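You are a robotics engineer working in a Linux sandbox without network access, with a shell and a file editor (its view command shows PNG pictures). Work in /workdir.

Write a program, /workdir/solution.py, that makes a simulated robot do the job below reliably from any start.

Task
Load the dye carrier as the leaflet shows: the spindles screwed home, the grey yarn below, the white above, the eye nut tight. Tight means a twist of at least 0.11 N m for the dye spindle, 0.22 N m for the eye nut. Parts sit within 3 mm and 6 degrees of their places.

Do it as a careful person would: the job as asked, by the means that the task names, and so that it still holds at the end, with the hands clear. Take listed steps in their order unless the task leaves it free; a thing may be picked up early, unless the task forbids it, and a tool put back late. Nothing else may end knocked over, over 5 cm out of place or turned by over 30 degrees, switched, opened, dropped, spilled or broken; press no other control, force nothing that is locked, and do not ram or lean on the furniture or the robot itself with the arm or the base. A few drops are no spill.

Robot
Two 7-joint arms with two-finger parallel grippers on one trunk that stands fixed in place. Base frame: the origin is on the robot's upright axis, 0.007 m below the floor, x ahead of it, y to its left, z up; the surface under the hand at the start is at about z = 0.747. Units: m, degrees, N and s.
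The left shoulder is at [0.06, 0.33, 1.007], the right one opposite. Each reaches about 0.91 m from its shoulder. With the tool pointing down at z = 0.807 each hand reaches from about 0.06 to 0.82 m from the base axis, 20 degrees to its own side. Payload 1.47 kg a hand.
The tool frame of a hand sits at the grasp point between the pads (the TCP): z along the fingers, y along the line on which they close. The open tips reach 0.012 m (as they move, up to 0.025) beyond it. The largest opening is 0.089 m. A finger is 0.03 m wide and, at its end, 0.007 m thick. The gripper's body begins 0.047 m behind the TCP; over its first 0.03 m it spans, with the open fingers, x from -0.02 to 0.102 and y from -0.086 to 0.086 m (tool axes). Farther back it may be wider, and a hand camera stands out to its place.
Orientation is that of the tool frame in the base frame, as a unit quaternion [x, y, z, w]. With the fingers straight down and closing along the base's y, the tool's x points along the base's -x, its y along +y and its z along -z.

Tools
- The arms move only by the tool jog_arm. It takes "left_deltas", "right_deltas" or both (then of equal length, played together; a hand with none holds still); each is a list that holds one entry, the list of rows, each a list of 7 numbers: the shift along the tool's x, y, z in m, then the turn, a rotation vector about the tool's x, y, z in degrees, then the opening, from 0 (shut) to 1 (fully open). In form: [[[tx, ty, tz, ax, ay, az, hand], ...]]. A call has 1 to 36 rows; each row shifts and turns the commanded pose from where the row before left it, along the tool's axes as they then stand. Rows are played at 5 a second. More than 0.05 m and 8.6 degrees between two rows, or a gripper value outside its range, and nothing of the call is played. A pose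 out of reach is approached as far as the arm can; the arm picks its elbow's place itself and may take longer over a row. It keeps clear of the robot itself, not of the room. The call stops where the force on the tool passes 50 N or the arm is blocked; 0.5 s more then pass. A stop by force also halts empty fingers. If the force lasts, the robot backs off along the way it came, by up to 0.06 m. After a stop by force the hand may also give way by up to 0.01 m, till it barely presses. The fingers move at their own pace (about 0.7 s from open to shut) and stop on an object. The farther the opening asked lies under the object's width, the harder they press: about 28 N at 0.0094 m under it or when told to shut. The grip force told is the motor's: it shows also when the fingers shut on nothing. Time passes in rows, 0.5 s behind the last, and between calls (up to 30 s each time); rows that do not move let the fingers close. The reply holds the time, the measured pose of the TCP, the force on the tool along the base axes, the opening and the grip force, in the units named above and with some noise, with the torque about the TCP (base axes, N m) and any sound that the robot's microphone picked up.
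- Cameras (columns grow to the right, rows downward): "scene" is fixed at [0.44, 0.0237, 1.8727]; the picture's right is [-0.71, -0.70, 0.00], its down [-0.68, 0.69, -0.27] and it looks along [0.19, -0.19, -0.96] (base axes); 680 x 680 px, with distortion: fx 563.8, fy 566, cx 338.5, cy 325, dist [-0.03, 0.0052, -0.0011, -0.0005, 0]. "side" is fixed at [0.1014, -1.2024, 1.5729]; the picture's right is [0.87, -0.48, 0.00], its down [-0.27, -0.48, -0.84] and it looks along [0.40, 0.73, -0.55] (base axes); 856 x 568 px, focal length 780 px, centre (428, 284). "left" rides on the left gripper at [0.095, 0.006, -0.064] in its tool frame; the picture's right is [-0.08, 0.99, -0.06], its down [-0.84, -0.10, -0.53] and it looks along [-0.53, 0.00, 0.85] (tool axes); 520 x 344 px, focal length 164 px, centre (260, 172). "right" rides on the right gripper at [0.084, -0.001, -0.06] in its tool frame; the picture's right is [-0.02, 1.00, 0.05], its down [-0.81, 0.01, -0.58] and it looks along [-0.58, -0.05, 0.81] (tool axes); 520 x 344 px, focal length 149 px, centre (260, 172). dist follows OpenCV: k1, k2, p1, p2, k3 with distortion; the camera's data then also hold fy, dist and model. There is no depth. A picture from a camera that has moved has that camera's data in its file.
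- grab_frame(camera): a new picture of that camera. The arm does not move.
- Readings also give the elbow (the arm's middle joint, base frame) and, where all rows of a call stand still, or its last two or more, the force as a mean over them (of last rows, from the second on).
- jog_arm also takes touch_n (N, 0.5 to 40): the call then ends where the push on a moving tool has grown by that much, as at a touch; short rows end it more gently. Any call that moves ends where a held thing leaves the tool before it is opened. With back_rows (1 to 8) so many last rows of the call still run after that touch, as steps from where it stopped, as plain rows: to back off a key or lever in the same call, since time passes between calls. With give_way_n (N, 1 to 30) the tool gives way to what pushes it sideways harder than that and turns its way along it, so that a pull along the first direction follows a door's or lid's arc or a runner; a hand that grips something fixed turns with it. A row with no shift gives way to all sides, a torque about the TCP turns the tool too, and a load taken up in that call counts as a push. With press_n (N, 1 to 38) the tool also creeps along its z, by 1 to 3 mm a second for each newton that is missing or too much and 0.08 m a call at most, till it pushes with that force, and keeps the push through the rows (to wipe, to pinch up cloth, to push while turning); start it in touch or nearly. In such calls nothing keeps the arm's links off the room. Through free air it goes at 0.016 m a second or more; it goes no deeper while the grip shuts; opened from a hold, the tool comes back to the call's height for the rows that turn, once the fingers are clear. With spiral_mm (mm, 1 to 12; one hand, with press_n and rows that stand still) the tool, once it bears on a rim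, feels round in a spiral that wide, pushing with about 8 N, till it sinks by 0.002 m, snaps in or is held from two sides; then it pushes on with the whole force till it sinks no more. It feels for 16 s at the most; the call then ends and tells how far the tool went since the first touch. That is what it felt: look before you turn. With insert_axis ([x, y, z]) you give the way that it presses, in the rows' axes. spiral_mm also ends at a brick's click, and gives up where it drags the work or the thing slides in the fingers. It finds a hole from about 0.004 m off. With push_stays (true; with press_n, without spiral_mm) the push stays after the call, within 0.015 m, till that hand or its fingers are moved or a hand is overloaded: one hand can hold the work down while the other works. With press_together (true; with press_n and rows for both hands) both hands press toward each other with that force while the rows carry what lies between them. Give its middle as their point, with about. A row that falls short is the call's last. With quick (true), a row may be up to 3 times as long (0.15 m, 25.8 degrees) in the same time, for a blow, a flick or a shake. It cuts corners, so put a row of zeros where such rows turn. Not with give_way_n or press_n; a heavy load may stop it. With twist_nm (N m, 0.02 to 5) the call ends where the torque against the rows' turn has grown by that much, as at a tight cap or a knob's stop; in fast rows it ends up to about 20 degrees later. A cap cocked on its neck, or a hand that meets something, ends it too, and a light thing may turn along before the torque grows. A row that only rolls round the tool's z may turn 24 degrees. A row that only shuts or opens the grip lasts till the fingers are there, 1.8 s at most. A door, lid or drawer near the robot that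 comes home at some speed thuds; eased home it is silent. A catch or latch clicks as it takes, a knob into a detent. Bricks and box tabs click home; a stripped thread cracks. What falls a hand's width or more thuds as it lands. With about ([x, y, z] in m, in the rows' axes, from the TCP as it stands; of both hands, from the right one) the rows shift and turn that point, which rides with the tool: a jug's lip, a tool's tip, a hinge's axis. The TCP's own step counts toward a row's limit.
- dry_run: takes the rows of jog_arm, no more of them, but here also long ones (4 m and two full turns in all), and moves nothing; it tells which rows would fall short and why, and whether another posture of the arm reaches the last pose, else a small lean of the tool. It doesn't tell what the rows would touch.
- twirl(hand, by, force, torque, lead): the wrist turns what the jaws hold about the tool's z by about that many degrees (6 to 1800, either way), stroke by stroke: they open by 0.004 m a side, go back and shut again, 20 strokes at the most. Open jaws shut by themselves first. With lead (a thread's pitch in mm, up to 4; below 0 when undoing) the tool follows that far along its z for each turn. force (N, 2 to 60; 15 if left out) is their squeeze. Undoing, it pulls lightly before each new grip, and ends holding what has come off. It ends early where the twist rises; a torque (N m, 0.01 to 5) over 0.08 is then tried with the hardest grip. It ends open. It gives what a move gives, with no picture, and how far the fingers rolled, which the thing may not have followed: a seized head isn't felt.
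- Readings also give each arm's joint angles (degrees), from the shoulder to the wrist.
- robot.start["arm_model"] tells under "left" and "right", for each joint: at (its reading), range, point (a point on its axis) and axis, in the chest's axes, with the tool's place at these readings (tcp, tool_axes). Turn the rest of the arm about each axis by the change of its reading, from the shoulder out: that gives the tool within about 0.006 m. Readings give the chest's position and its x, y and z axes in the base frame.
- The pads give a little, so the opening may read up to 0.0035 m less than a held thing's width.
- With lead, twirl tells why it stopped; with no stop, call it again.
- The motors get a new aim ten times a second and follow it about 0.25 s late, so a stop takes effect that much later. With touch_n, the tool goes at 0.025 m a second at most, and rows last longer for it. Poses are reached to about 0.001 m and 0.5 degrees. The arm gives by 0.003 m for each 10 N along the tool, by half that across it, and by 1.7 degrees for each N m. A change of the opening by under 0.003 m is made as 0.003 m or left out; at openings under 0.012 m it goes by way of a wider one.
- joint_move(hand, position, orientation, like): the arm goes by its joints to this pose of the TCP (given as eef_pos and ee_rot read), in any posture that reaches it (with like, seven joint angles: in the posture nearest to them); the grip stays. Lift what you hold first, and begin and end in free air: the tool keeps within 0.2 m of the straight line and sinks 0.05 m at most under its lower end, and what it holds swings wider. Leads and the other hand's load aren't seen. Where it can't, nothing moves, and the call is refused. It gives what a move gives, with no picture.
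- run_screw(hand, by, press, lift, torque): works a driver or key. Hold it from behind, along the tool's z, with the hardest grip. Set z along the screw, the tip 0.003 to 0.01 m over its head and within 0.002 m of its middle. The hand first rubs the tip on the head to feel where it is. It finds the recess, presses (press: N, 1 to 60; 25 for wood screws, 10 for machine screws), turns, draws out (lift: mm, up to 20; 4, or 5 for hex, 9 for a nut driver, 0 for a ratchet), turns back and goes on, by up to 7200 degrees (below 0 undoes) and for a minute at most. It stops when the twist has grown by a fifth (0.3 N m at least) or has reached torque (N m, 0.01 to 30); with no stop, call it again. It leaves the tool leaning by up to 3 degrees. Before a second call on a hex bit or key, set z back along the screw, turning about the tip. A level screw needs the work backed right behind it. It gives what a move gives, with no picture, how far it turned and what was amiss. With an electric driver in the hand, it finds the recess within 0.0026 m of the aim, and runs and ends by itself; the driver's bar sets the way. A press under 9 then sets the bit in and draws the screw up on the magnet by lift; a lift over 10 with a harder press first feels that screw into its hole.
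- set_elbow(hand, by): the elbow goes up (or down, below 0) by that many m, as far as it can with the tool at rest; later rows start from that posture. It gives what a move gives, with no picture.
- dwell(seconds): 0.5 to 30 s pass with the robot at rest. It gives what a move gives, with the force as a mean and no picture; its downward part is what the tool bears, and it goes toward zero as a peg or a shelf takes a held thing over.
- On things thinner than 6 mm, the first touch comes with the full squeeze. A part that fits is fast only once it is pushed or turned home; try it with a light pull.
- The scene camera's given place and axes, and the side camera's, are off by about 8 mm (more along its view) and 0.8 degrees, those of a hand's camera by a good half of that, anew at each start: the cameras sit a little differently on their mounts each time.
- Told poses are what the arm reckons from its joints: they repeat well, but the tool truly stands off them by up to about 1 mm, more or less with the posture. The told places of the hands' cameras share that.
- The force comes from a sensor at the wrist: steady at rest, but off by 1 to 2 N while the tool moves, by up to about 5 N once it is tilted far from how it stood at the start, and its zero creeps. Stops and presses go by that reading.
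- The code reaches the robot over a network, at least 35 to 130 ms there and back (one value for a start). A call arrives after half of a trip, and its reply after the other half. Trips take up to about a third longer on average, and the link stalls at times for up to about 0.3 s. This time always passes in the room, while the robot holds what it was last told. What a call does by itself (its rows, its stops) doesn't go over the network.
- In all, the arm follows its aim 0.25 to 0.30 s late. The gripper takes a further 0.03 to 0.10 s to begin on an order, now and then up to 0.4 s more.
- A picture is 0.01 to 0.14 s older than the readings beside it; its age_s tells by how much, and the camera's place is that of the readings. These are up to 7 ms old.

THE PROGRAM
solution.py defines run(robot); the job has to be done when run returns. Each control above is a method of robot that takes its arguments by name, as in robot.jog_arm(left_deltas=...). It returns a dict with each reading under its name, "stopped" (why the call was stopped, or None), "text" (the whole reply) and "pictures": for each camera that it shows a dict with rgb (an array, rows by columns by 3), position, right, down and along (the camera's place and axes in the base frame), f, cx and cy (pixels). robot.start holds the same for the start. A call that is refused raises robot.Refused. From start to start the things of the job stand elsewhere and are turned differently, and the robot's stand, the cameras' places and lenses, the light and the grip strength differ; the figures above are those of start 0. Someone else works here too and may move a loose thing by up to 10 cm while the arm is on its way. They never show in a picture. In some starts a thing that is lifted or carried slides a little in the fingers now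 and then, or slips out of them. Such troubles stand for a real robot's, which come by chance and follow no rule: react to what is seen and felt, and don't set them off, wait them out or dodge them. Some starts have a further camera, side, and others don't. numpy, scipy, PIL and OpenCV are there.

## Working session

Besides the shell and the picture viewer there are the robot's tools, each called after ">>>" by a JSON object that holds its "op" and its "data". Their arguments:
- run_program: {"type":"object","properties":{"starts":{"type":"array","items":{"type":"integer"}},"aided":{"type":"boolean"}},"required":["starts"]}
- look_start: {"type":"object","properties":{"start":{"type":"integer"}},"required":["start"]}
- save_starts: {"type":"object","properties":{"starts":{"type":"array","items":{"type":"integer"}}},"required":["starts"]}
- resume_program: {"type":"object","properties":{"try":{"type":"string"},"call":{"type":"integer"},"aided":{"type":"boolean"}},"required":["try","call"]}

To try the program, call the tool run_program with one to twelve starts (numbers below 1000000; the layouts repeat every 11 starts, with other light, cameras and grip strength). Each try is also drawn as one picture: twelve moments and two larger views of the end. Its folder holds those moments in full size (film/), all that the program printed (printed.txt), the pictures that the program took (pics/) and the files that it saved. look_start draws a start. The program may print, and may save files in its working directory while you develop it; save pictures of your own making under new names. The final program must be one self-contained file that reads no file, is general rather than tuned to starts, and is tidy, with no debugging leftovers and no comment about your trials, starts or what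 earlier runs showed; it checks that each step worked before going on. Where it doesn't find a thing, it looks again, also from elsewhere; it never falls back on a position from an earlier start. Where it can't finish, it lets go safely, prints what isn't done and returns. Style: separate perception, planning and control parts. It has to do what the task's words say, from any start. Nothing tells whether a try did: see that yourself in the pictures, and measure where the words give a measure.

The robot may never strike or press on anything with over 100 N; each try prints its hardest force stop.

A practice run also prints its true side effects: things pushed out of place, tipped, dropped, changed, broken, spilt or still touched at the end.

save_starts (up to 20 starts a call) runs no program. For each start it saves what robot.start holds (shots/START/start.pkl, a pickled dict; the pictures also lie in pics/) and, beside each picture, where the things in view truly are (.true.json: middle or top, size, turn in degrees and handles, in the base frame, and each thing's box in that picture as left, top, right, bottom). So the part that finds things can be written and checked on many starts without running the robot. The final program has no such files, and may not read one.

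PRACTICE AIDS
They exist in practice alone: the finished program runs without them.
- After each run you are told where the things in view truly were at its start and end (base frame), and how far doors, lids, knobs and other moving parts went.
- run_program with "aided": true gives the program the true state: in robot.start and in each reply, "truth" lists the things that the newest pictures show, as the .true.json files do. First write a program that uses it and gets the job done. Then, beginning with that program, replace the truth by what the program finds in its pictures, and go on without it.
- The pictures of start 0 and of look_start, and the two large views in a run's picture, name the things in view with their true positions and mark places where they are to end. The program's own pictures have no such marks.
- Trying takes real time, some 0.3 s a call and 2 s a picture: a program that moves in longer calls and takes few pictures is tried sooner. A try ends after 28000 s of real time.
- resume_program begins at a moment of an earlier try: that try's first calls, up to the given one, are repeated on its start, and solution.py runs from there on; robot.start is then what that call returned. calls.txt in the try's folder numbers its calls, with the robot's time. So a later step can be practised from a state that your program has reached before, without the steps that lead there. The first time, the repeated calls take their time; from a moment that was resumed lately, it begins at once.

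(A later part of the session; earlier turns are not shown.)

```bash
cd /workdir && cat src/70_hand.py src/80_job.py
```

```text
# ======================================================================================================================
# Control: one hand
# ======================================================================================================================

ROW_TIME = 0.2
MOST_ROWS = 36
TURN_PER_ROW = 8.4
ROLL_PER_ROW = 23.5
FAST, SLOW, CREEP = 0.15, 0.025, 0.008


class Mishap(Exception):
    """A step didn't go as it should have."""


class Link:
    """The robot's controls, and its latest readings."""

    def __init__(self, robot):
        self.robot, self.readings = robot, robot.start

    def call(self, control, **arguments):
        try:
            reply = getattr(self.robot, control)(**arguments)
        except self.robot.Refused as refusal:
            raise Mishap(f"{control} was refused: {refusal}") from refusal
        if "left_eef_pos" in reply:
            self.readings = reply
        return reply

    def picture(self, camera):
        return self.call("grab_frame", camera=camera)["pictures"][camera]


class Hand:
    """Moves one hand and checks the outcome.

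    `aim` is the pose last commanded, from which the next rows go on.  `load` is what it holds, in the tool's frame.
    """

    def __init__(self, side, link):
        self.side, self.link = side, link
        self.arm = Arm(side, link.robot.start)
        self.aim, self.opening = self.pose, self.width
        self.load, self.load_width = None, 0.0
        self.mount, self.calibrated, self.table_tone = Pose(), False, None

    def reading(self, name):
        return np.array(self.link.readings[f"{self.side}_{name}"])

    @property
    def pose(self):
        return Pose(self.reading("eef_pos"), Rotation.from_quat(self.reading("ee_rot")).as_matrix())

    @property
    def posture(self):
        return self.reading("joint angles")

    @property
    def width(self):
        return float(self.reading("width"))

    @property
    def force(self):
        return self.reading("wrist_force")

    @property
    def held(self):
        return self.load.at(self.pose @ self.load.pose)

    @property
    def bulk(self):
        """Points on the gripper and its load."""
        return self.pose.apply(np.vstack([self.arm.skin(self.width)] + ([self.load.skin] if self.load else [])))

    def look(self):
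        """A picture from the hand's camera, with the gripper as a blind."""
        hulls = np.array([Box(low, high).hulls[0] for low, high in gripper_boxes(self.width)])
        blinds = placed_hulls(hulls, self.pose, grown=0.001 if self.calibrated else 0.005)
        view = View(self.link.picture(self.side), self.mount, blinds, self.table_tone)
        if self.table_tone is None:
            self.table_tone = view.table_tone = view.tone_at(TABLE_MIDDLE)
        return view

    def check_load(self):
        if self.load is not None and self.width < self.load_width - 0.006:
            name, self.load = self.load.kind.name, None
            raise Mishap(f"the {name} slipped out of the {self.side} hand")

    def check_arrival(self, stopped, tolerance=0.004):
        distance, angle = self.pose.gap(self.aim)
        if stopped or distance > tolerance or angle > 3:
            self.aim = self.pose
            raise Mishap(f"the {self.side} hand " + (f"was stopped: {stopped}" if stopped else "fell short of its aim"))

    def play(self, poses, **options):
        """Plays one row for each pose; gives the reason for a stop, if there was one."""
        for first in range(0, len(poses), MOST_ROWS):
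            path = [self.aim, *poses[first:first + MOST_ROWS]]
            steps = [before.inverse() @ after for before, after in zip(path, path[1:])]
            rows = np.round([[*step.p, *rotation_vector(step.R), min(self.opening / FULL_WIDTH, 1)] for step in steps], 7)
            reply = self.link.call("jog_arm", **{f"{self.side}_deltas": [rows.tolist()]}, **options)
            self.aim = path[-1]
            if reply["stopped"] and "touch_n" in options:
                way = unit(path[-1].p - path[0].p)
                self.aim = min(path, key=lambda pose: norm(pose.p - self.pose.p))
                self.aim = self.aim.shifted(way * ((self.pose.p - self.aim.p) @ way))
            elif reply["stopped"]:
                self.aim = self.pose
            elif "press_n" in options:
                self.aim = self.aim.at_height(self.pose.p[2])
            self.check_load()
            if reply["stopped"]:
                return reply["stopped"]
        return None

    def line(self, poses, speed):
        """Poses a row apart on straight lines from the aim through these."""
        path = []
        for before, after in zip([self.aim, *poses], poses):
            distance, angle = before.gap(after)
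            count = int(np.ceil(max(distance / (speed * ROW_TIME), angle / TURN_PER_ROW, 1)))
            path += [before.toward(after, (k + 1) / count) for k in range(count)]
        return path

    def move(self, *poses, speed=FAST, tolerance=0.004):
        stopped = self.play(self.line(poses, speed))
        if not stopped and self.pose.gap(self.aim)[0] > 0.0015 and norm(self.force) < 4:
            self.aim = self.pose
            stopped = self.play(self.line(poses[-1:], SLOW))
        self.check_arrival(stopped, tolerance)

    def settle(self, pose):
        """Goes to a pose, and nudges the aim till the tool stands right over or under it."""
        self.move(pose)
        for _ in range(6):
            error = level(pose.p - self.pose.p)
            if norm(error) < 0.0003:
                break
            self.play([self.aim.shifted(0.6 * error)])

    def feel(self, pose, force=3.0, speed=SLOW):
        """Goes toward a pose till something is touched; tells whether it was."""
        stopped = self.play(self.line([pose], speed), touch_n=force)
        if not stopped:
            self.check_arrival(stopped)
        return bool(stopped)

    def turn(self, angle, axis, lead=0.0, rate=TURN_PER_ROW, **options):
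        """Turns clockwise, seen from above, about the upright through `axis`, sinking by `lead` in each full turn."""
        angles = spaced(0, angle, rate)[1:]
        return self.play([self.aim.turned(rotation(-a * Z), axis).shifted(-lead * a / 360 * Z) for a in angles], **options)

    def roll(self, angle, lead=0.0, rate=ROLL_PER_ROW, **options):
        """Rolls about the tool's own z, which may go faster than other turns."""
        angles = spaced(0, angle, rate)[1:]
        return self.play([self.aim @ Pose(lead * a / 360 * Z, rotation(a * Z)) for a in angles], **options)

    def swing(self, posture):
        """Goes to a posture by the joints, in legs short enough to keep near a straight line."""
        first = self.posture
        middle, ends = self.arm.pose((first + posture) / 2), [self.arm.pose(first).p, self.arm.pose(posture).p]
        if segment_distances(middle.p[None], *ends)[0] > 0.15 or middle.p[2] < min(ends[0][2], ends[1][2]) - 0.035:
            self.swing((first + posture) / 2)
            self.swing(posture)
        elif np.abs(posture - first).max() > 0.3:
            self.aim = pose = self.arm.pose(posture)
            reply = self.link.call("joint_move", hand=self.side, position=pose.p.tolist(), like=posture.tolist(),
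                                   orientation=Rotation.from_matrix(pose.R).as_quat().tolist())
            self.check_load()
            self.check_arrival(reply["stopped"], 0.008)

    def open(self, width):
        self.load = None
        width = min(width, FULL_WIDTH)
        if abs(width - self.opening) > 0.001:
            self.opening = width
            self.play([self.aim])

    def grip(self, width, tolerance=0.005):
        """Shuts on something of this width."""
        self.opening = max(width - 0.014, 0) if width > 0.027 else 0.0
        self.play([self.aim])
        self.load_width = self.width
        if abs(self.width + 0.001 - width) > tolerance:
            raise Mishap(f"the {self.side} hand shut to {self.width * 1000:.0f} mm, not on {width * 1000:.0f} mm")

    def hold(self, thing):
        """Notes that this thing is between the pads, which have centred it."""
        load = self.pose.inverse() @ thing.pose
        load = load.turned(swing(load.z, load.z * (1, 0, 1)), np.zeros(3))
        self.load = thing.at(load.shifted(-load.p[1] * Y))
# ======================================================================================================================
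# Control: both hands at the table
# ======================================================================================================================

PARKED = np.array([-85.0, -20, 0, 122, 0, 78, 0])
MOUNT_SLACK = (0.004, 0.004, 0.01, 0.5, 0.5, 0.5)
CALIBRATION_VIEWS = ((0, -140, 0.15), (0, -50, 0.2), (30, 0, 0.17), (0, 50, 0.14), (0, 140, 0.19))


class Workshop:
    """Both hands at the table: looking, fetching and laying down."""

    def __init__(self, robot):
        self.link = Link(robot)
        self.hands = [Hand(side, self.link) for side in ("left", "right")]
        self.arms = [hand.arm for hand in self.hands]
        self.scene = Scene()
        self.planner = Planner(self.scene)

    def hand_of(self, arm):
        return self.hands[self.arms.index(arm)]

    def other(self, hand):
        return self.hands[1 - self.hands.index(hand)]

    @property
    def workers(self):
        """The arms that reach all of the base."""
        return [arm for arm in self.arms if norm(level(self.scene.base.pose.p - arm.shoulder)) < WORK_REACH + 0.02]

    def travel(self, hand, posture, alone=True):
        """Swings a hand to a posture.  Unless the two work together, the other one gets out of the way first."""
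        if alone:
            self.park(self.other(hand))
        route = self.planner.route(hand.arm, hand.posture, posture, hand.width, hand.load, self.other(hand).bulk)
        if route is None:
            raise Mishap(f"the {hand.side} arm has no clear way")
        for waypoint in route:
            hand.swing(waypoint)

    def is_parked(self, hand):
        return hand.pose.gap(hand.arm.pose(PARKED))[0] < 0.03

    def park(self, hand):
        if not self.is_parked(hand):
            self.travel(hand, PARKED, alone=False)

    def survey(self):
        for hand in sorted(self.hands, key=lambda hand: -abs(hand.pose.p[1])):
            self.park(hand)
        view = View(self.link.picture("scene"))
        view.table_tone = view.tone_at(TABLE_MIDDLE)
        self.scene.read_overhead(view)
        if self.scene.base is None:
            raise Mishap("the base isn't to be seen")

    def touch_table(self):
        """Finds the table's height with the finger tips."""
        places = [(cost + norm(place - (0.5, 0, place[2])), place, hand) for hand in self.hands
                  for cost, place in self.planner.free_places(0.045, [hand.arm])]
        if not places:
            raise Mishap("there is no bare place at which to touch the table")
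        _, place, hand = min(places, key=lambda entry: entry[0])
        above = Pose(place + 0.11 * Z, axes(-Z, place - hand.arm.shoulder))
        self.travel(hand, hand.arm.posture(above))
        hand.open(0.02)
        hand.move(above.shifted(-0.045 * Z))
        if not hand.feel(above.shifted(-0.125 * Z)):
            raise Mishap("the table wasn't felt")
        touched = hand.aim
        hand.move(touched.shifted(0.003 * Z))
        hand.feel(touched.shifted(-0.004 * Z), speed=CREEP)
        self.scene.set_table(hand.pose.p[2] - finger_tip(hand.width))
        hand.move(above)

    def look_at_base(self):
        """Finds the base with the nearer hand's camera."""
        base = self.scene.base
        hand = min(self.hands, key=lambda hand: norm(base.pose.p - hand.arm.shoulder))
        outward = bearing(base.pose.p - hand.arm.shoulder)
        for lean, turn in product((15, 30), (0, 60, -60)):
            posture = self.planner.viewing(hand.arm, base.middle, lean, outward + turn, 0.18)
            if posture is not None:
                hand.open(FULL_WIDTH)
                self.travel(hand, posture)
                if self.scene.read_close(hand.look(), base, 0.05):
                    return
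        raise Mishap("the base isn't where it was")

    def slide_base(self, goal):
        base = self.scene.base
        plan = self.planner.sliding(self.arms, goal)
        if plan is None:
            raise Mishap("there is no room to take hold of the base")
        hand, grasp, shift = self.hand_of(plan.arm), plan.option, level(goal - base.pose.p)
        hand.open(grasp.opening)
        self.travel(hand, plan.posture)
        if hand.feel(grasp.pose, 5):
            raise Mishap("the hand met something on its way to the post")
        self.scene.forget_survey(base)
        hand.grip(grasp.width)
        hand.move(grasp.pose.shifted(shift), speed=0.04, tolerance=0.012)
        base.pose = base.pose.shifted(level(hand.pose.p - grasp.pose.p))
        hand.open(grasp.opening)
        hand.move(grasp.hover.shifted(shift), speed=0.08)

    def calibrate(self, hand):
        """Looks at the base from all sides, which tells both how the camera sits and where the base stands."""
        scene, views = self.scene, []
        outward = bearing(scene.base.pose.p - hand.arm.shoulder)
        hand.open(FULL_WIDTH)
        for lean, turn, distance in CALIBRATION_VIEWS:
            posture = self.planner.viewing(hand.arm, scene.base.middle, lean, outward + turn, distance)
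            if posture is not None:
                self.travel(hand, posture)
                views.append(hand.look())
        found = scene.locate(views[0], scene.base, 0.03, 0.05) if len(views) > 2 else None
        if found is not None:
            slack = Slack((0.01, 0.01, 0), (0, 0, 5), 0.002 if scene.base_measured else 0.02, MOUNT_SLACK)
            found = fit(views, found, slack, (9, 7, 5, 3, 2, 1.5, 1.5))
        if found is None or found.score < 0.6:
            raise Mishap(f"the base doesn't show clearly to the {hand.side} camera")
        scene.base.pose, scene.base.scale, scene.base_measured = found.pose, found.scale, True
        hand.mount, hand.calibrated = views[0].mount, True

    def prepare(self):
        """Brings the base within easy reach and measures it."""
        self.touch_table()
        for _ in range(8):
            self.look_at_base()
            way, blockers = self.planner.base_way(self.arms)
            if norm(way[-1] - way[0]) < 0.02 or len(self.workers) == 2:
                break
            for thing in blockers:
                self.shift(thing, self.arms, list(zip(way, way[1:])))
            self.slide_base(way[1])
        if not self.workers:
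            raise Mishap("the base is out of reach")
        for arm in self.workers:
            self.calibrate(self.hand_of(arm))

    def pick(self, thing, plan, square):
        """Looks at a thing from above, takes it and lifts it; gives the hand."""
        hand = self.hand_of(plan.arm)
        for _ in range(4):
            hand.open(FULL_WIDTH)
            self.travel(hand, plan.posture)
            if not self.scene.read_close(hand.look(), thing, 0.003 if hand.calibrated else 0.015):
                raise Mishap(f"the {thing.kind.name} isn't where it was")
            plan = self.planner.grasp(thing, [hand.arm], square, hand.posture)
            if plan is None:
                return None
            distance, angle = hand.pose.gap(plan.option.hover)
            if distance < 0.03 and angle < 25 and np.abs(plan.posture - hand.posture).max() < 40:
                break
        else:
            raise Mishap(f"no steady view of the {thing.kind.name}")
        grasp = plan.option
        hand.opening = grasp.opening
        self.descend(hand, grasp)
        hand.grip(grasp.width)
        hand.hold(thing)
        self.scene.take(thing)
        hand.move(hand.aim.shifted(0.015 * Z), grasp.hover, speed=0.08)
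        return hand

    def descend(self, hand, grasp):
        """Brings the open fingers down round a thing.  If they belong just over the floor, they feel for it first."""
        hand.move(grasp.hover, grasp.pose.toward(grasp.hover, 0.6))
        near = grasp.pose.shifted(0.003 * Z)
        grounded = lowest(gripper_boxes(grasp.width), grasp.pose) < self.scene.table + 2 * FLOOR_GAP
        if hand.feel(near if grounded else grasp.pose, 4) and hand.pose.gap(grasp.pose)[0] > 0.002:
            raise Mishap(f"the {hand.side} fingers came down on something")
        if grounded:
            swing_down = (finger_tip(grasp.width) - finger_tip(hand.width)) * -grasp.pose.z[2]
            if hand.feel(grasp.pose.shifted(-(swing_down + 0.004) * Z), 3, CREEP):
                hand.move(grasp.pose.at_height(hand.pose.p[2] + swing_down + FLOOR_GAP))
            else:
                raise Mishap("the table wasn't felt")

    def lay_down(self, hand, users, keep_clear=()):
        """Lays what a hand holds on a free place of the table."""
        plans = (self.planner.setting_down(hand.arm, hand.posture, hand.load, hand.width, users, keep_clear, share)
                 for share in (1, 0.6, 0))
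        plan = next(filter(None, plans), None)
        if plan is None:
            raise Mishap(f"there is no place for the {hand.load.kind.name}")
        pose = plan.option @ hand.load.pose.inverse()
        self.travel(hand, plan.posture)
        hand.move(pose.shifted(0.04 * Z))
        if not hand.feel(pose.shifted(0.003 * Z)):
            hand.feel(pose.shifted(-0.006 * Z), speed=CREEP)
        thing = hand.load.at(plan.option)
        self.scene.loose.append(thing)
        hand.open(hand.width + 0.012)
        hand.move(hand.aim.shifted(HOVER * unit(Z - 2 * pose.z)), speed=0.1)
        return thing

    def shift(self, thing, users, keep_clear=()):
        """Moves a thing to a free place where one of the arms `users` can take it squarely."""
        plan = self.planner.grasp(thing, self.arms, False)
        hand = plan and self.pick(thing, plan, False)
        if hand is None:
            raise Mishap(f"there is no way to take the {thing.kind.name}")
        return self.lay_down(hand, users, keep_clear)

    def fetch(self, kind, users):
        """Takes a part of this kind squarely with one of the arms `users`; gives the hand."""
        for _ in range(4):
            parts = [thing for thing in self.scene.loose if thing.kind is kind]
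            if not parts:
                raise Mishap(f"no {kind.name} is to be seen")
            plans = [(self.planner.grasp(thing, users, True), thing) for thing in parts]
            plans = [(plan.cost + self.is_parked(self.hand_of(plan.arm)), plan, thing) for plan, thing in plans if plan]
            if plans:
                _, plan, thing = min(plans, key=lambda entry: entry[0])
                hand = self.pick(thing, plan, True)
                if hand is not None:
                    return hand
            else:
                self.shift(min(parts, key=lambda thing: min(norm(thing.middle - arm.shoulder) for arm in self.arms)), users)
        raise Mishap(f"there is no way to take a {kind.name}")

    def pass_over(self, giver, tips_at, width, yaws):
        """The other hand takes the held thing from above, with its tips at this height on it; gives that hand."""
        taker, opening = self.other(giver), width + 0.02
        holds = [Pose((tips_at + finger_tip(width)) * Z, axes(-Z, heading(yaw))) for yaw in yaws]
        plan = self.planner.passing(giver.arm, giver.posture, giver.load, giver.width, taker.arm, holds, opening)
        if plan is None:
            raise Mishap(f"there is no room to pass the {giver.load.kind.name} on")
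        posture, hold = plan.option
        self.travel(giver, posture)
        self.check_grip(giver, giver.look())
        taker.open(opening)
        self.travel(taker, plan.posture, alone=False)
        thing = giver.held
        pose = thing.pose @ hold
        taker.move(pose.shifted(-0.045 * pose.z))
        if taker.feel(pose, 3):
            raise Mishap("the hands met")
        taker.grip(width)
        giver.open(giver.width + 0.02)
        taker.hold(thing)
        giver.move(giver.aim.shifted(-0.06 * giver.aim.z))
        self.park(giver)
        return taker

    def check_grip(self, hand, view):
        """Notices from a picture if the load has slid in the fingers."""
        held = hand.held
        seen = read_load(view, held, hand.pose)
        if norm(seen.middle - held.middle) > 0.002 or seen.pose.gap(held.pose)[1] > 4:
            hand.load = seen.at(hand.pose.inverse() @ seen.pose)

    def let_go(self, hand):
        """Frees a hand, wherever it is, and draws it back."""
        if self.is_parked(hand) and hand.load is None:
            return
        hand.aim = hand.pose
        if hand.load is None:
            hand.open(max(hand.opening, hand.width + 0.012))
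            hand.play(hand.line([hand.aim.shifted(0.06 * unit(0.5 * Z - hand.aim.z))], 0.08))
        else:
            rise = self.scene.table + self.scene.base.height + 0.03 - hand.held.skin[:, 2].min()
            hand.play(hand.line([hand.aim.shifted(np.clip(rise, 0, 0.1) * Z)], 0.08))
            self.lay_down(hand, self.arms)

    def recover(self):
        for hand in sorted(self.hands, key=lambda hand: hand.load is not None):
            self.let_go(hand)
        self.survey()
```

```bash
cd /workdir && cat src/90_load.py; tail -n 14 runs/017_start4/trace.txt | cut -c1-260
```

```text
# ======================================================================================================================
# Control: loading the carrier
# ======================================================================================================================

STACK = (GREY, SPACER, WHITE, CONE)
SPINDLE_TWIST, NUT_TWIST = 0.2, 0.34
ATTEMPTS = 5


def search_offsets(step):
    """Level offsets at which to try a fit: none, then two widening rounds."""
    return [np.zeros(3), *(step * heading(np.arange(0, 360, 60))), *(2 * step * heading(np.arange(15, 360, 36)))]


class Job(Workshop):
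    """The steps of the leaflet.  Each of them can be begun anew after a mishap."""

    def steps(self):
        """What each step achieves, its method and its arguments."""
        steps = [("the base within reach", self.prepare)]
        for number, seat in enumerate(SEATS, 1):
            steps += [(f"spindle {number} started", self.start_spindle, seat + SPINDLE_FOOT * Z),
                      (f"spindle {number} screwed home", self.run_spindle_down),
                      (f"spindle {number} tight", self.tighten_spindle)]
        height = SPINDLE_FOOT + COLLAR_TOP
        for kind in STACK:
            steps += [(f"{kind.name} {number} on", self.stack, kind, seat + height * Z) for number, seat in enumerate(SEATS, 1)]
            height += kind.shape.height
        for kind in (STAR, WASHER):
            steps.append((f"{kind.name} on", self.stack, kind, height * Z))
            height += kind.shape.height
        return steps + [("eye nut started", self.start_nut, height * Z), ("eye nut tight", self.tighten_nut)]

    def part_at(self, kind, place, yaw=0.0):
        """A part at a place of the kit's drawing, in the base's frame."""
        return Thing(kind, Pose(self.scene.scale * place, rotation(yaw * Z)), self.scene.scale)

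    def bring_over(self, hand, place, lowest_foot, entry):
        """Holds the load over its place and looks at both; gives the tool's pose with the load's foot at `entry`."""
        scene, kind = self.scene, hand.load.kind
        yaws = SEAT_BEARINGS if kind is STAR else range(0, 360, 10)
        targets = [(0, (scene.base.pose @ self.part_at(kind, place, yaw).pose).at_height(lowest_foot)) for yaw in yaws]
        if kind in (SPINDLE, NUT):
            targets = self.planner.wound_back(hand.arm, hand.load, targets)
        cloud = scene.cloud()
        cloud = cloud[(cloud[:, 2] > lowest_foot + 0.002) & (norm(level(cloud - scene.base.point(place))) > 0.012)]
        plan = self.planner.placing(hand.arm, hand.load, hand.width, targets, entry - lowest_foot + 0.035, hand.posture, cloud)
        if plan is None:
            raise Mishap(f"the {hand.side} hand can't bring the {kind.name} to its place")
        target = scene.base.pose.inverse() @ plan.option
        self.travel(hand, plan.posture)
        view = hand.look()
        self.check_grip(hand, view)
        if not scene.read_base(view, hand.held):
            raise Mishap("the base isn't where it was")
        return (scene.base.pose @ target).at_height(entry) @ hand.load.pose.inverse()

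    def start_thread(self, hand, entry):
        """Sets a screw or nut on its thread and turns it till it holds against a light pull."""
        for offset in search_offsets(0.0012)[:7]:
            hand.move(entry.shifted(offset + 0.012 * Z))
            hand.settle(entry.shifted(offset + 0.003 * Z))
            if not hand.feel(hand.aim.shifted(-0.012 * Z), 3, CREEP):
                raise Mishap(f"the {hand.load.kind.name} didn't meet its thread")
            began, axis = hand.posture, hand.held.pose.p
            hand.turn(min(hand.arm.roll_room(began)[1] - 3, 300), axis, press_n=5, twist_nm=0.15)
            turned = hand.aim
            if hand.feel(turned.shifted(0.004 * Z), 4, CREEP):
                return
            hand.move(turned.shifted(0.012 * Z))
            hand.roll(hand.arm.roll_sign * (began[6] - hand.posture[6]))
        raise Mishap(f"the thread of the {hand.load.kind.name} didn't catch")

    def start_spindle(self, place):
        scene = self.scene
        giver = self.fetch(SPINDLE, [self.other(self.hand_of(arm)).arm for arm in self.workers])
        across = bearing(giver.load.pose.inverse().y)
        hand = self.pass_over(giver, SPINDLE_LENGTH * scene.scale - 0.04, 2 * ROD_RADIUS * scene.scale, (across, across + 180))
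        entry = scene.base.point(BOSS_TOP * Z)[2]
        self.start_thread(hand, self.bring_over(hand, place, entry, entry))
        hand.load = None
        scene.mounted.append(self.part_at(SPINDLE, place))

    def reach_top(self, top, tips, width, opening):
        """Has a hand stand over the point `top` with its open tips at the height `tips`; gives the hand."""
        for hand in self.hands:
            if norm(level(hand.pose.p - top)) < 0.006:
                hand.open(opening)
                hand.settle(Pose(level(top) + hand.aim.p[2] * Z, axes(-Z, hand.aim.x)))
                return hand
        hand = self.hand_of(min(self.workers, key=lambda arm: norm(top - arm.shoulder)))
        local = self.scene.base.pose.local(top)
        pose = Pose(level(top) + (tips + finger_tip(width)) * Z, axes(-Z, top - hand.arm.shoulder))
        hand.open(opening)
        self.travel(hand, hand.arm.posture(pose.at_height(top[2] + 0.07)))
        if not self.scene.read_base(hand.look()):
            raise Mishap("the base isn't where it was")
        pose = pose.shifted(level(self.scene.base.pose.apply(local) - top))
        hand.settle(pose.at_height(top[2] + 0.04))
        if hand.feel(hand.aim.at_height(pose.p[2]), 4):
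            raise Mishap(f"the {hand.side} fingers came down on something")
        return hand

    def run_spindle_down(self):
        spindle = self.scene.on_base[-1]
        top, width = spindle.point(SPINDLE_LENGTH * Z), 2 * ROD_RADIUS * spindle.scale
        hand = self.reach_top(top, top[2] - 0.032, width, width + 0.012)
        left = 360 * STUD_LENGTH * spindle.scale / THREAD_PITCH
        while left > 0:
            hand.roll(hand.arm.roll_room(hand.posture)[0] + 3)
            began = hand.posture
            hand.grip(width)
            stopped = hand.roll(hand.arm.roll_room(began)[1] - 3, THREAD_PITCH, twist_nm=0.07)
            turned = abs(hand.posture[6] - began[6])
            left -= turned
            hand.open(width + 0.012)
            if stopped and turned < 40:
                break
        hand.move(hand.aim.shifted(0.07 * Z))

    def tighten_spindle(self):
        """The thin rod slips in the pads before it is tight, so the last twist is given at the collar."""
        scene, arc = self.scene, 30
        plan = self.planner.tightening(self.workers, scene.on_base[-1], arc)
        if plan is None:
            raise Mishap("there is no room to take the spindle by its collar")
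        hand, grasp, planned = self.hand_of(plan.arm), plan.option, scene.base.pose
        hand.open(grasp.opening)
        self.travel(hand, plan.posture)
        view = hand.look()
        if not scene.read_base(view):
            raise Mishap("the base isn't where it was")
        grasp, spindle = replace(grasp, pose=scene.base.pose @ planned.inverse() @ grasp.pose), scene.on_base[-1]
        hand.move(grasp.hover)
        if hand.feel(grasp.pose, 5):
            raise Mishap("the hand met something on its way to the collar")
        for _ in range(12):
            hand.grip(grasp.width)
            began = hand.aim
            stopped = hand.turn(arc, spindle.pose.p, rate=1.0, twist_nm=SPINDLE_TWIST)
            hand.open(grasp.opening)
            if stopped:
                break
            hand.move(began)
        else:
            raise Mishap("the spindle doesn't come tight")
        hand.move(replace(grasp, pose=hand.aim).hover, speed=0.08)
        if len(scene.mounted) == SPINDLE.count:
            scene.base.kind = CARRIER

    def stack(self, kind, place):
        """Puts a part over its spindle or over the post."""
        scene = self.scene
        hand = self.fetch(kind, self.workers)
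        seat = scene.base.point(place)[2]
        top = scene.base.point((SPINDLE_FOOT + SPINDLE_LENGTH if kind in STACK else POST_TOP) * Z)[2]
        deepest = max(seat, top - (hand.pose.p - hand.held.pose.p)[2] - PALM + 0.006)
        entry = self.bring_over(hand, place, deepest, top)
        for offset in search_offsets(0.0015 if kind in STACK else 0.001):
            hand.move(entry.shifted(offset + 0.008 * Z))
            hand.settle(entry.shifted(offset + 0.003 * Z))
            if not hand.feel(hand.aim.shifted(-0.01 * Z), 3, CREEP):
                break
            hand.move(hand.aim.at_height(entry.p[2] + 0.005))
        else:
            raise Mishap(f"the {kind.name} doesn't go on")
        end = entry.p[2] - (top - deepest)
        if not hand.feel(hand.aim.at_height(end + 0.002), 5) and deepest == seat:
            hand.feel(hand.aim.at_height(end - 0.003), 3, CREEP)
        hand.open(hand.width + 0.012)
        hand.move(hand.aim.at_height(entry.p[2] + 0.04))
        part = self.part_at(kind, place)
        placed = part.at(scene.base.pose @ part.pose)
        rise = height_on_peg(hand.look(), placed, scene.covers(placed))
        if rise is None or rise > 0.003:
            raise Mishap(f"the {kind.name} isn't down in its place")
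        scene.mounted.append(part)

    def start_nut(self, place):
        scene = self.scene
        giver = self.fetch(NUT, [self.other(self.hand_of(arm)).arm for arm in self.workers])
        hand = self.pass_over(giver, NUT_BODY * scene.scale + 0.005, 2 * EYE_WIRE * scene.scale, (0, 180))
        entry = scene.base.point(POST_TOP * Z)[2]
        self.start_thread(hand, self.bring_over(hand, place, entry, entry))
        hand.load = None
        scene.mounted.append(self.part_at(NUT, place))

    def tighten_nut(self):
        nut = self.scene.on_base[-1]
        width, opening = 2 * EYE_WIRE * nut.scale, 2 * (EYE_RADIUS + EYE_WIRE) * nut.scale + 0.01
        tips = self.scene.base.point((POST_TOP + NUT_BODY) * Z)[2]
        hand = self.reach_top(nut.pose.p + (nut.height + 0.015) * Z, tips, width, opening)
        for _ in range(26):
            back = hand.arm.roll_room(hand.posture)[0]
            if back < -180:
                hand.roll(-180)
            hand.grip(width)
            stopped = hand.roll(min(180, hand.arm.roll_room(hand.posture)[1]), THREAD_PITCH, 12, twist_nm=0.1)
            if stopped:
                stopped = hand.roll(15, THREAD_PITCH, 0.5, twist_nm=NUT_TWIST)
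            hand.open(opening)
            if stopped:
                break
        else:
            raise Mishap("the eye nut doesn't come tight")
        hand.move(hand.aim.shifted(0.07 * Z))

    def persist(self, method, *arguments):
        """Does a step, with a fresh look at everything after each mishap; tells whether it was done."""
        for attempt in range(ATTEMPTS):
            try:
                if attempt or self.scene.base is None:
                    self.recover()
                method(*arguments)
                return True
            except Mishap as mishap:
                print(f"Trouble: {mishap}.")
        return False

    def run(self):
        steps = self.steps()
        while steps and self.persist(*steps[0][1:]):
            steps.pop(0)
        for hand in self.hands:
            self.persist(self.park, hand)
        print("Not done: " + ", ".join(step[0] for step in steps) + "." if steps else "The carrier is loaded.")


def run(robot):
    Job(robot).run()
  File "solution.py", line 1614, in swing
    reply = self.link.call("joint_move", hand=self.side, position=pose.p.tolist(), like=posture.tolist(),
                           orientation=Rotation.from_matrix(pose.R).as_quat().tolist())
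  File "solution.py", line 2154, in _spy
    try: r=_call(self,control,**a)
           ~~~~~^^^^^^^^^^^^^^^^^^
  File "solution.py", line 1472, in call
    raise Mishap(f"{control} was refused: {refusal}") from refusal
          ~~~~~~^^^^^^^^^^^^^^^^^^^^^^^^^^^^^^^^^^^^^
  File "solution.py", line 2232, in _mi
    if Mishap.n>=globals().get('MAX_MISHAPS',99): raise SystemError(f'dev stop: {a}')
                                                  ^^^^^^^^^^^^^^^^^^^^^^^^^^^^^^^^^^^
SystemError: dev stop: ('joint_move was refused: it found no way there; nothing moved',)
```

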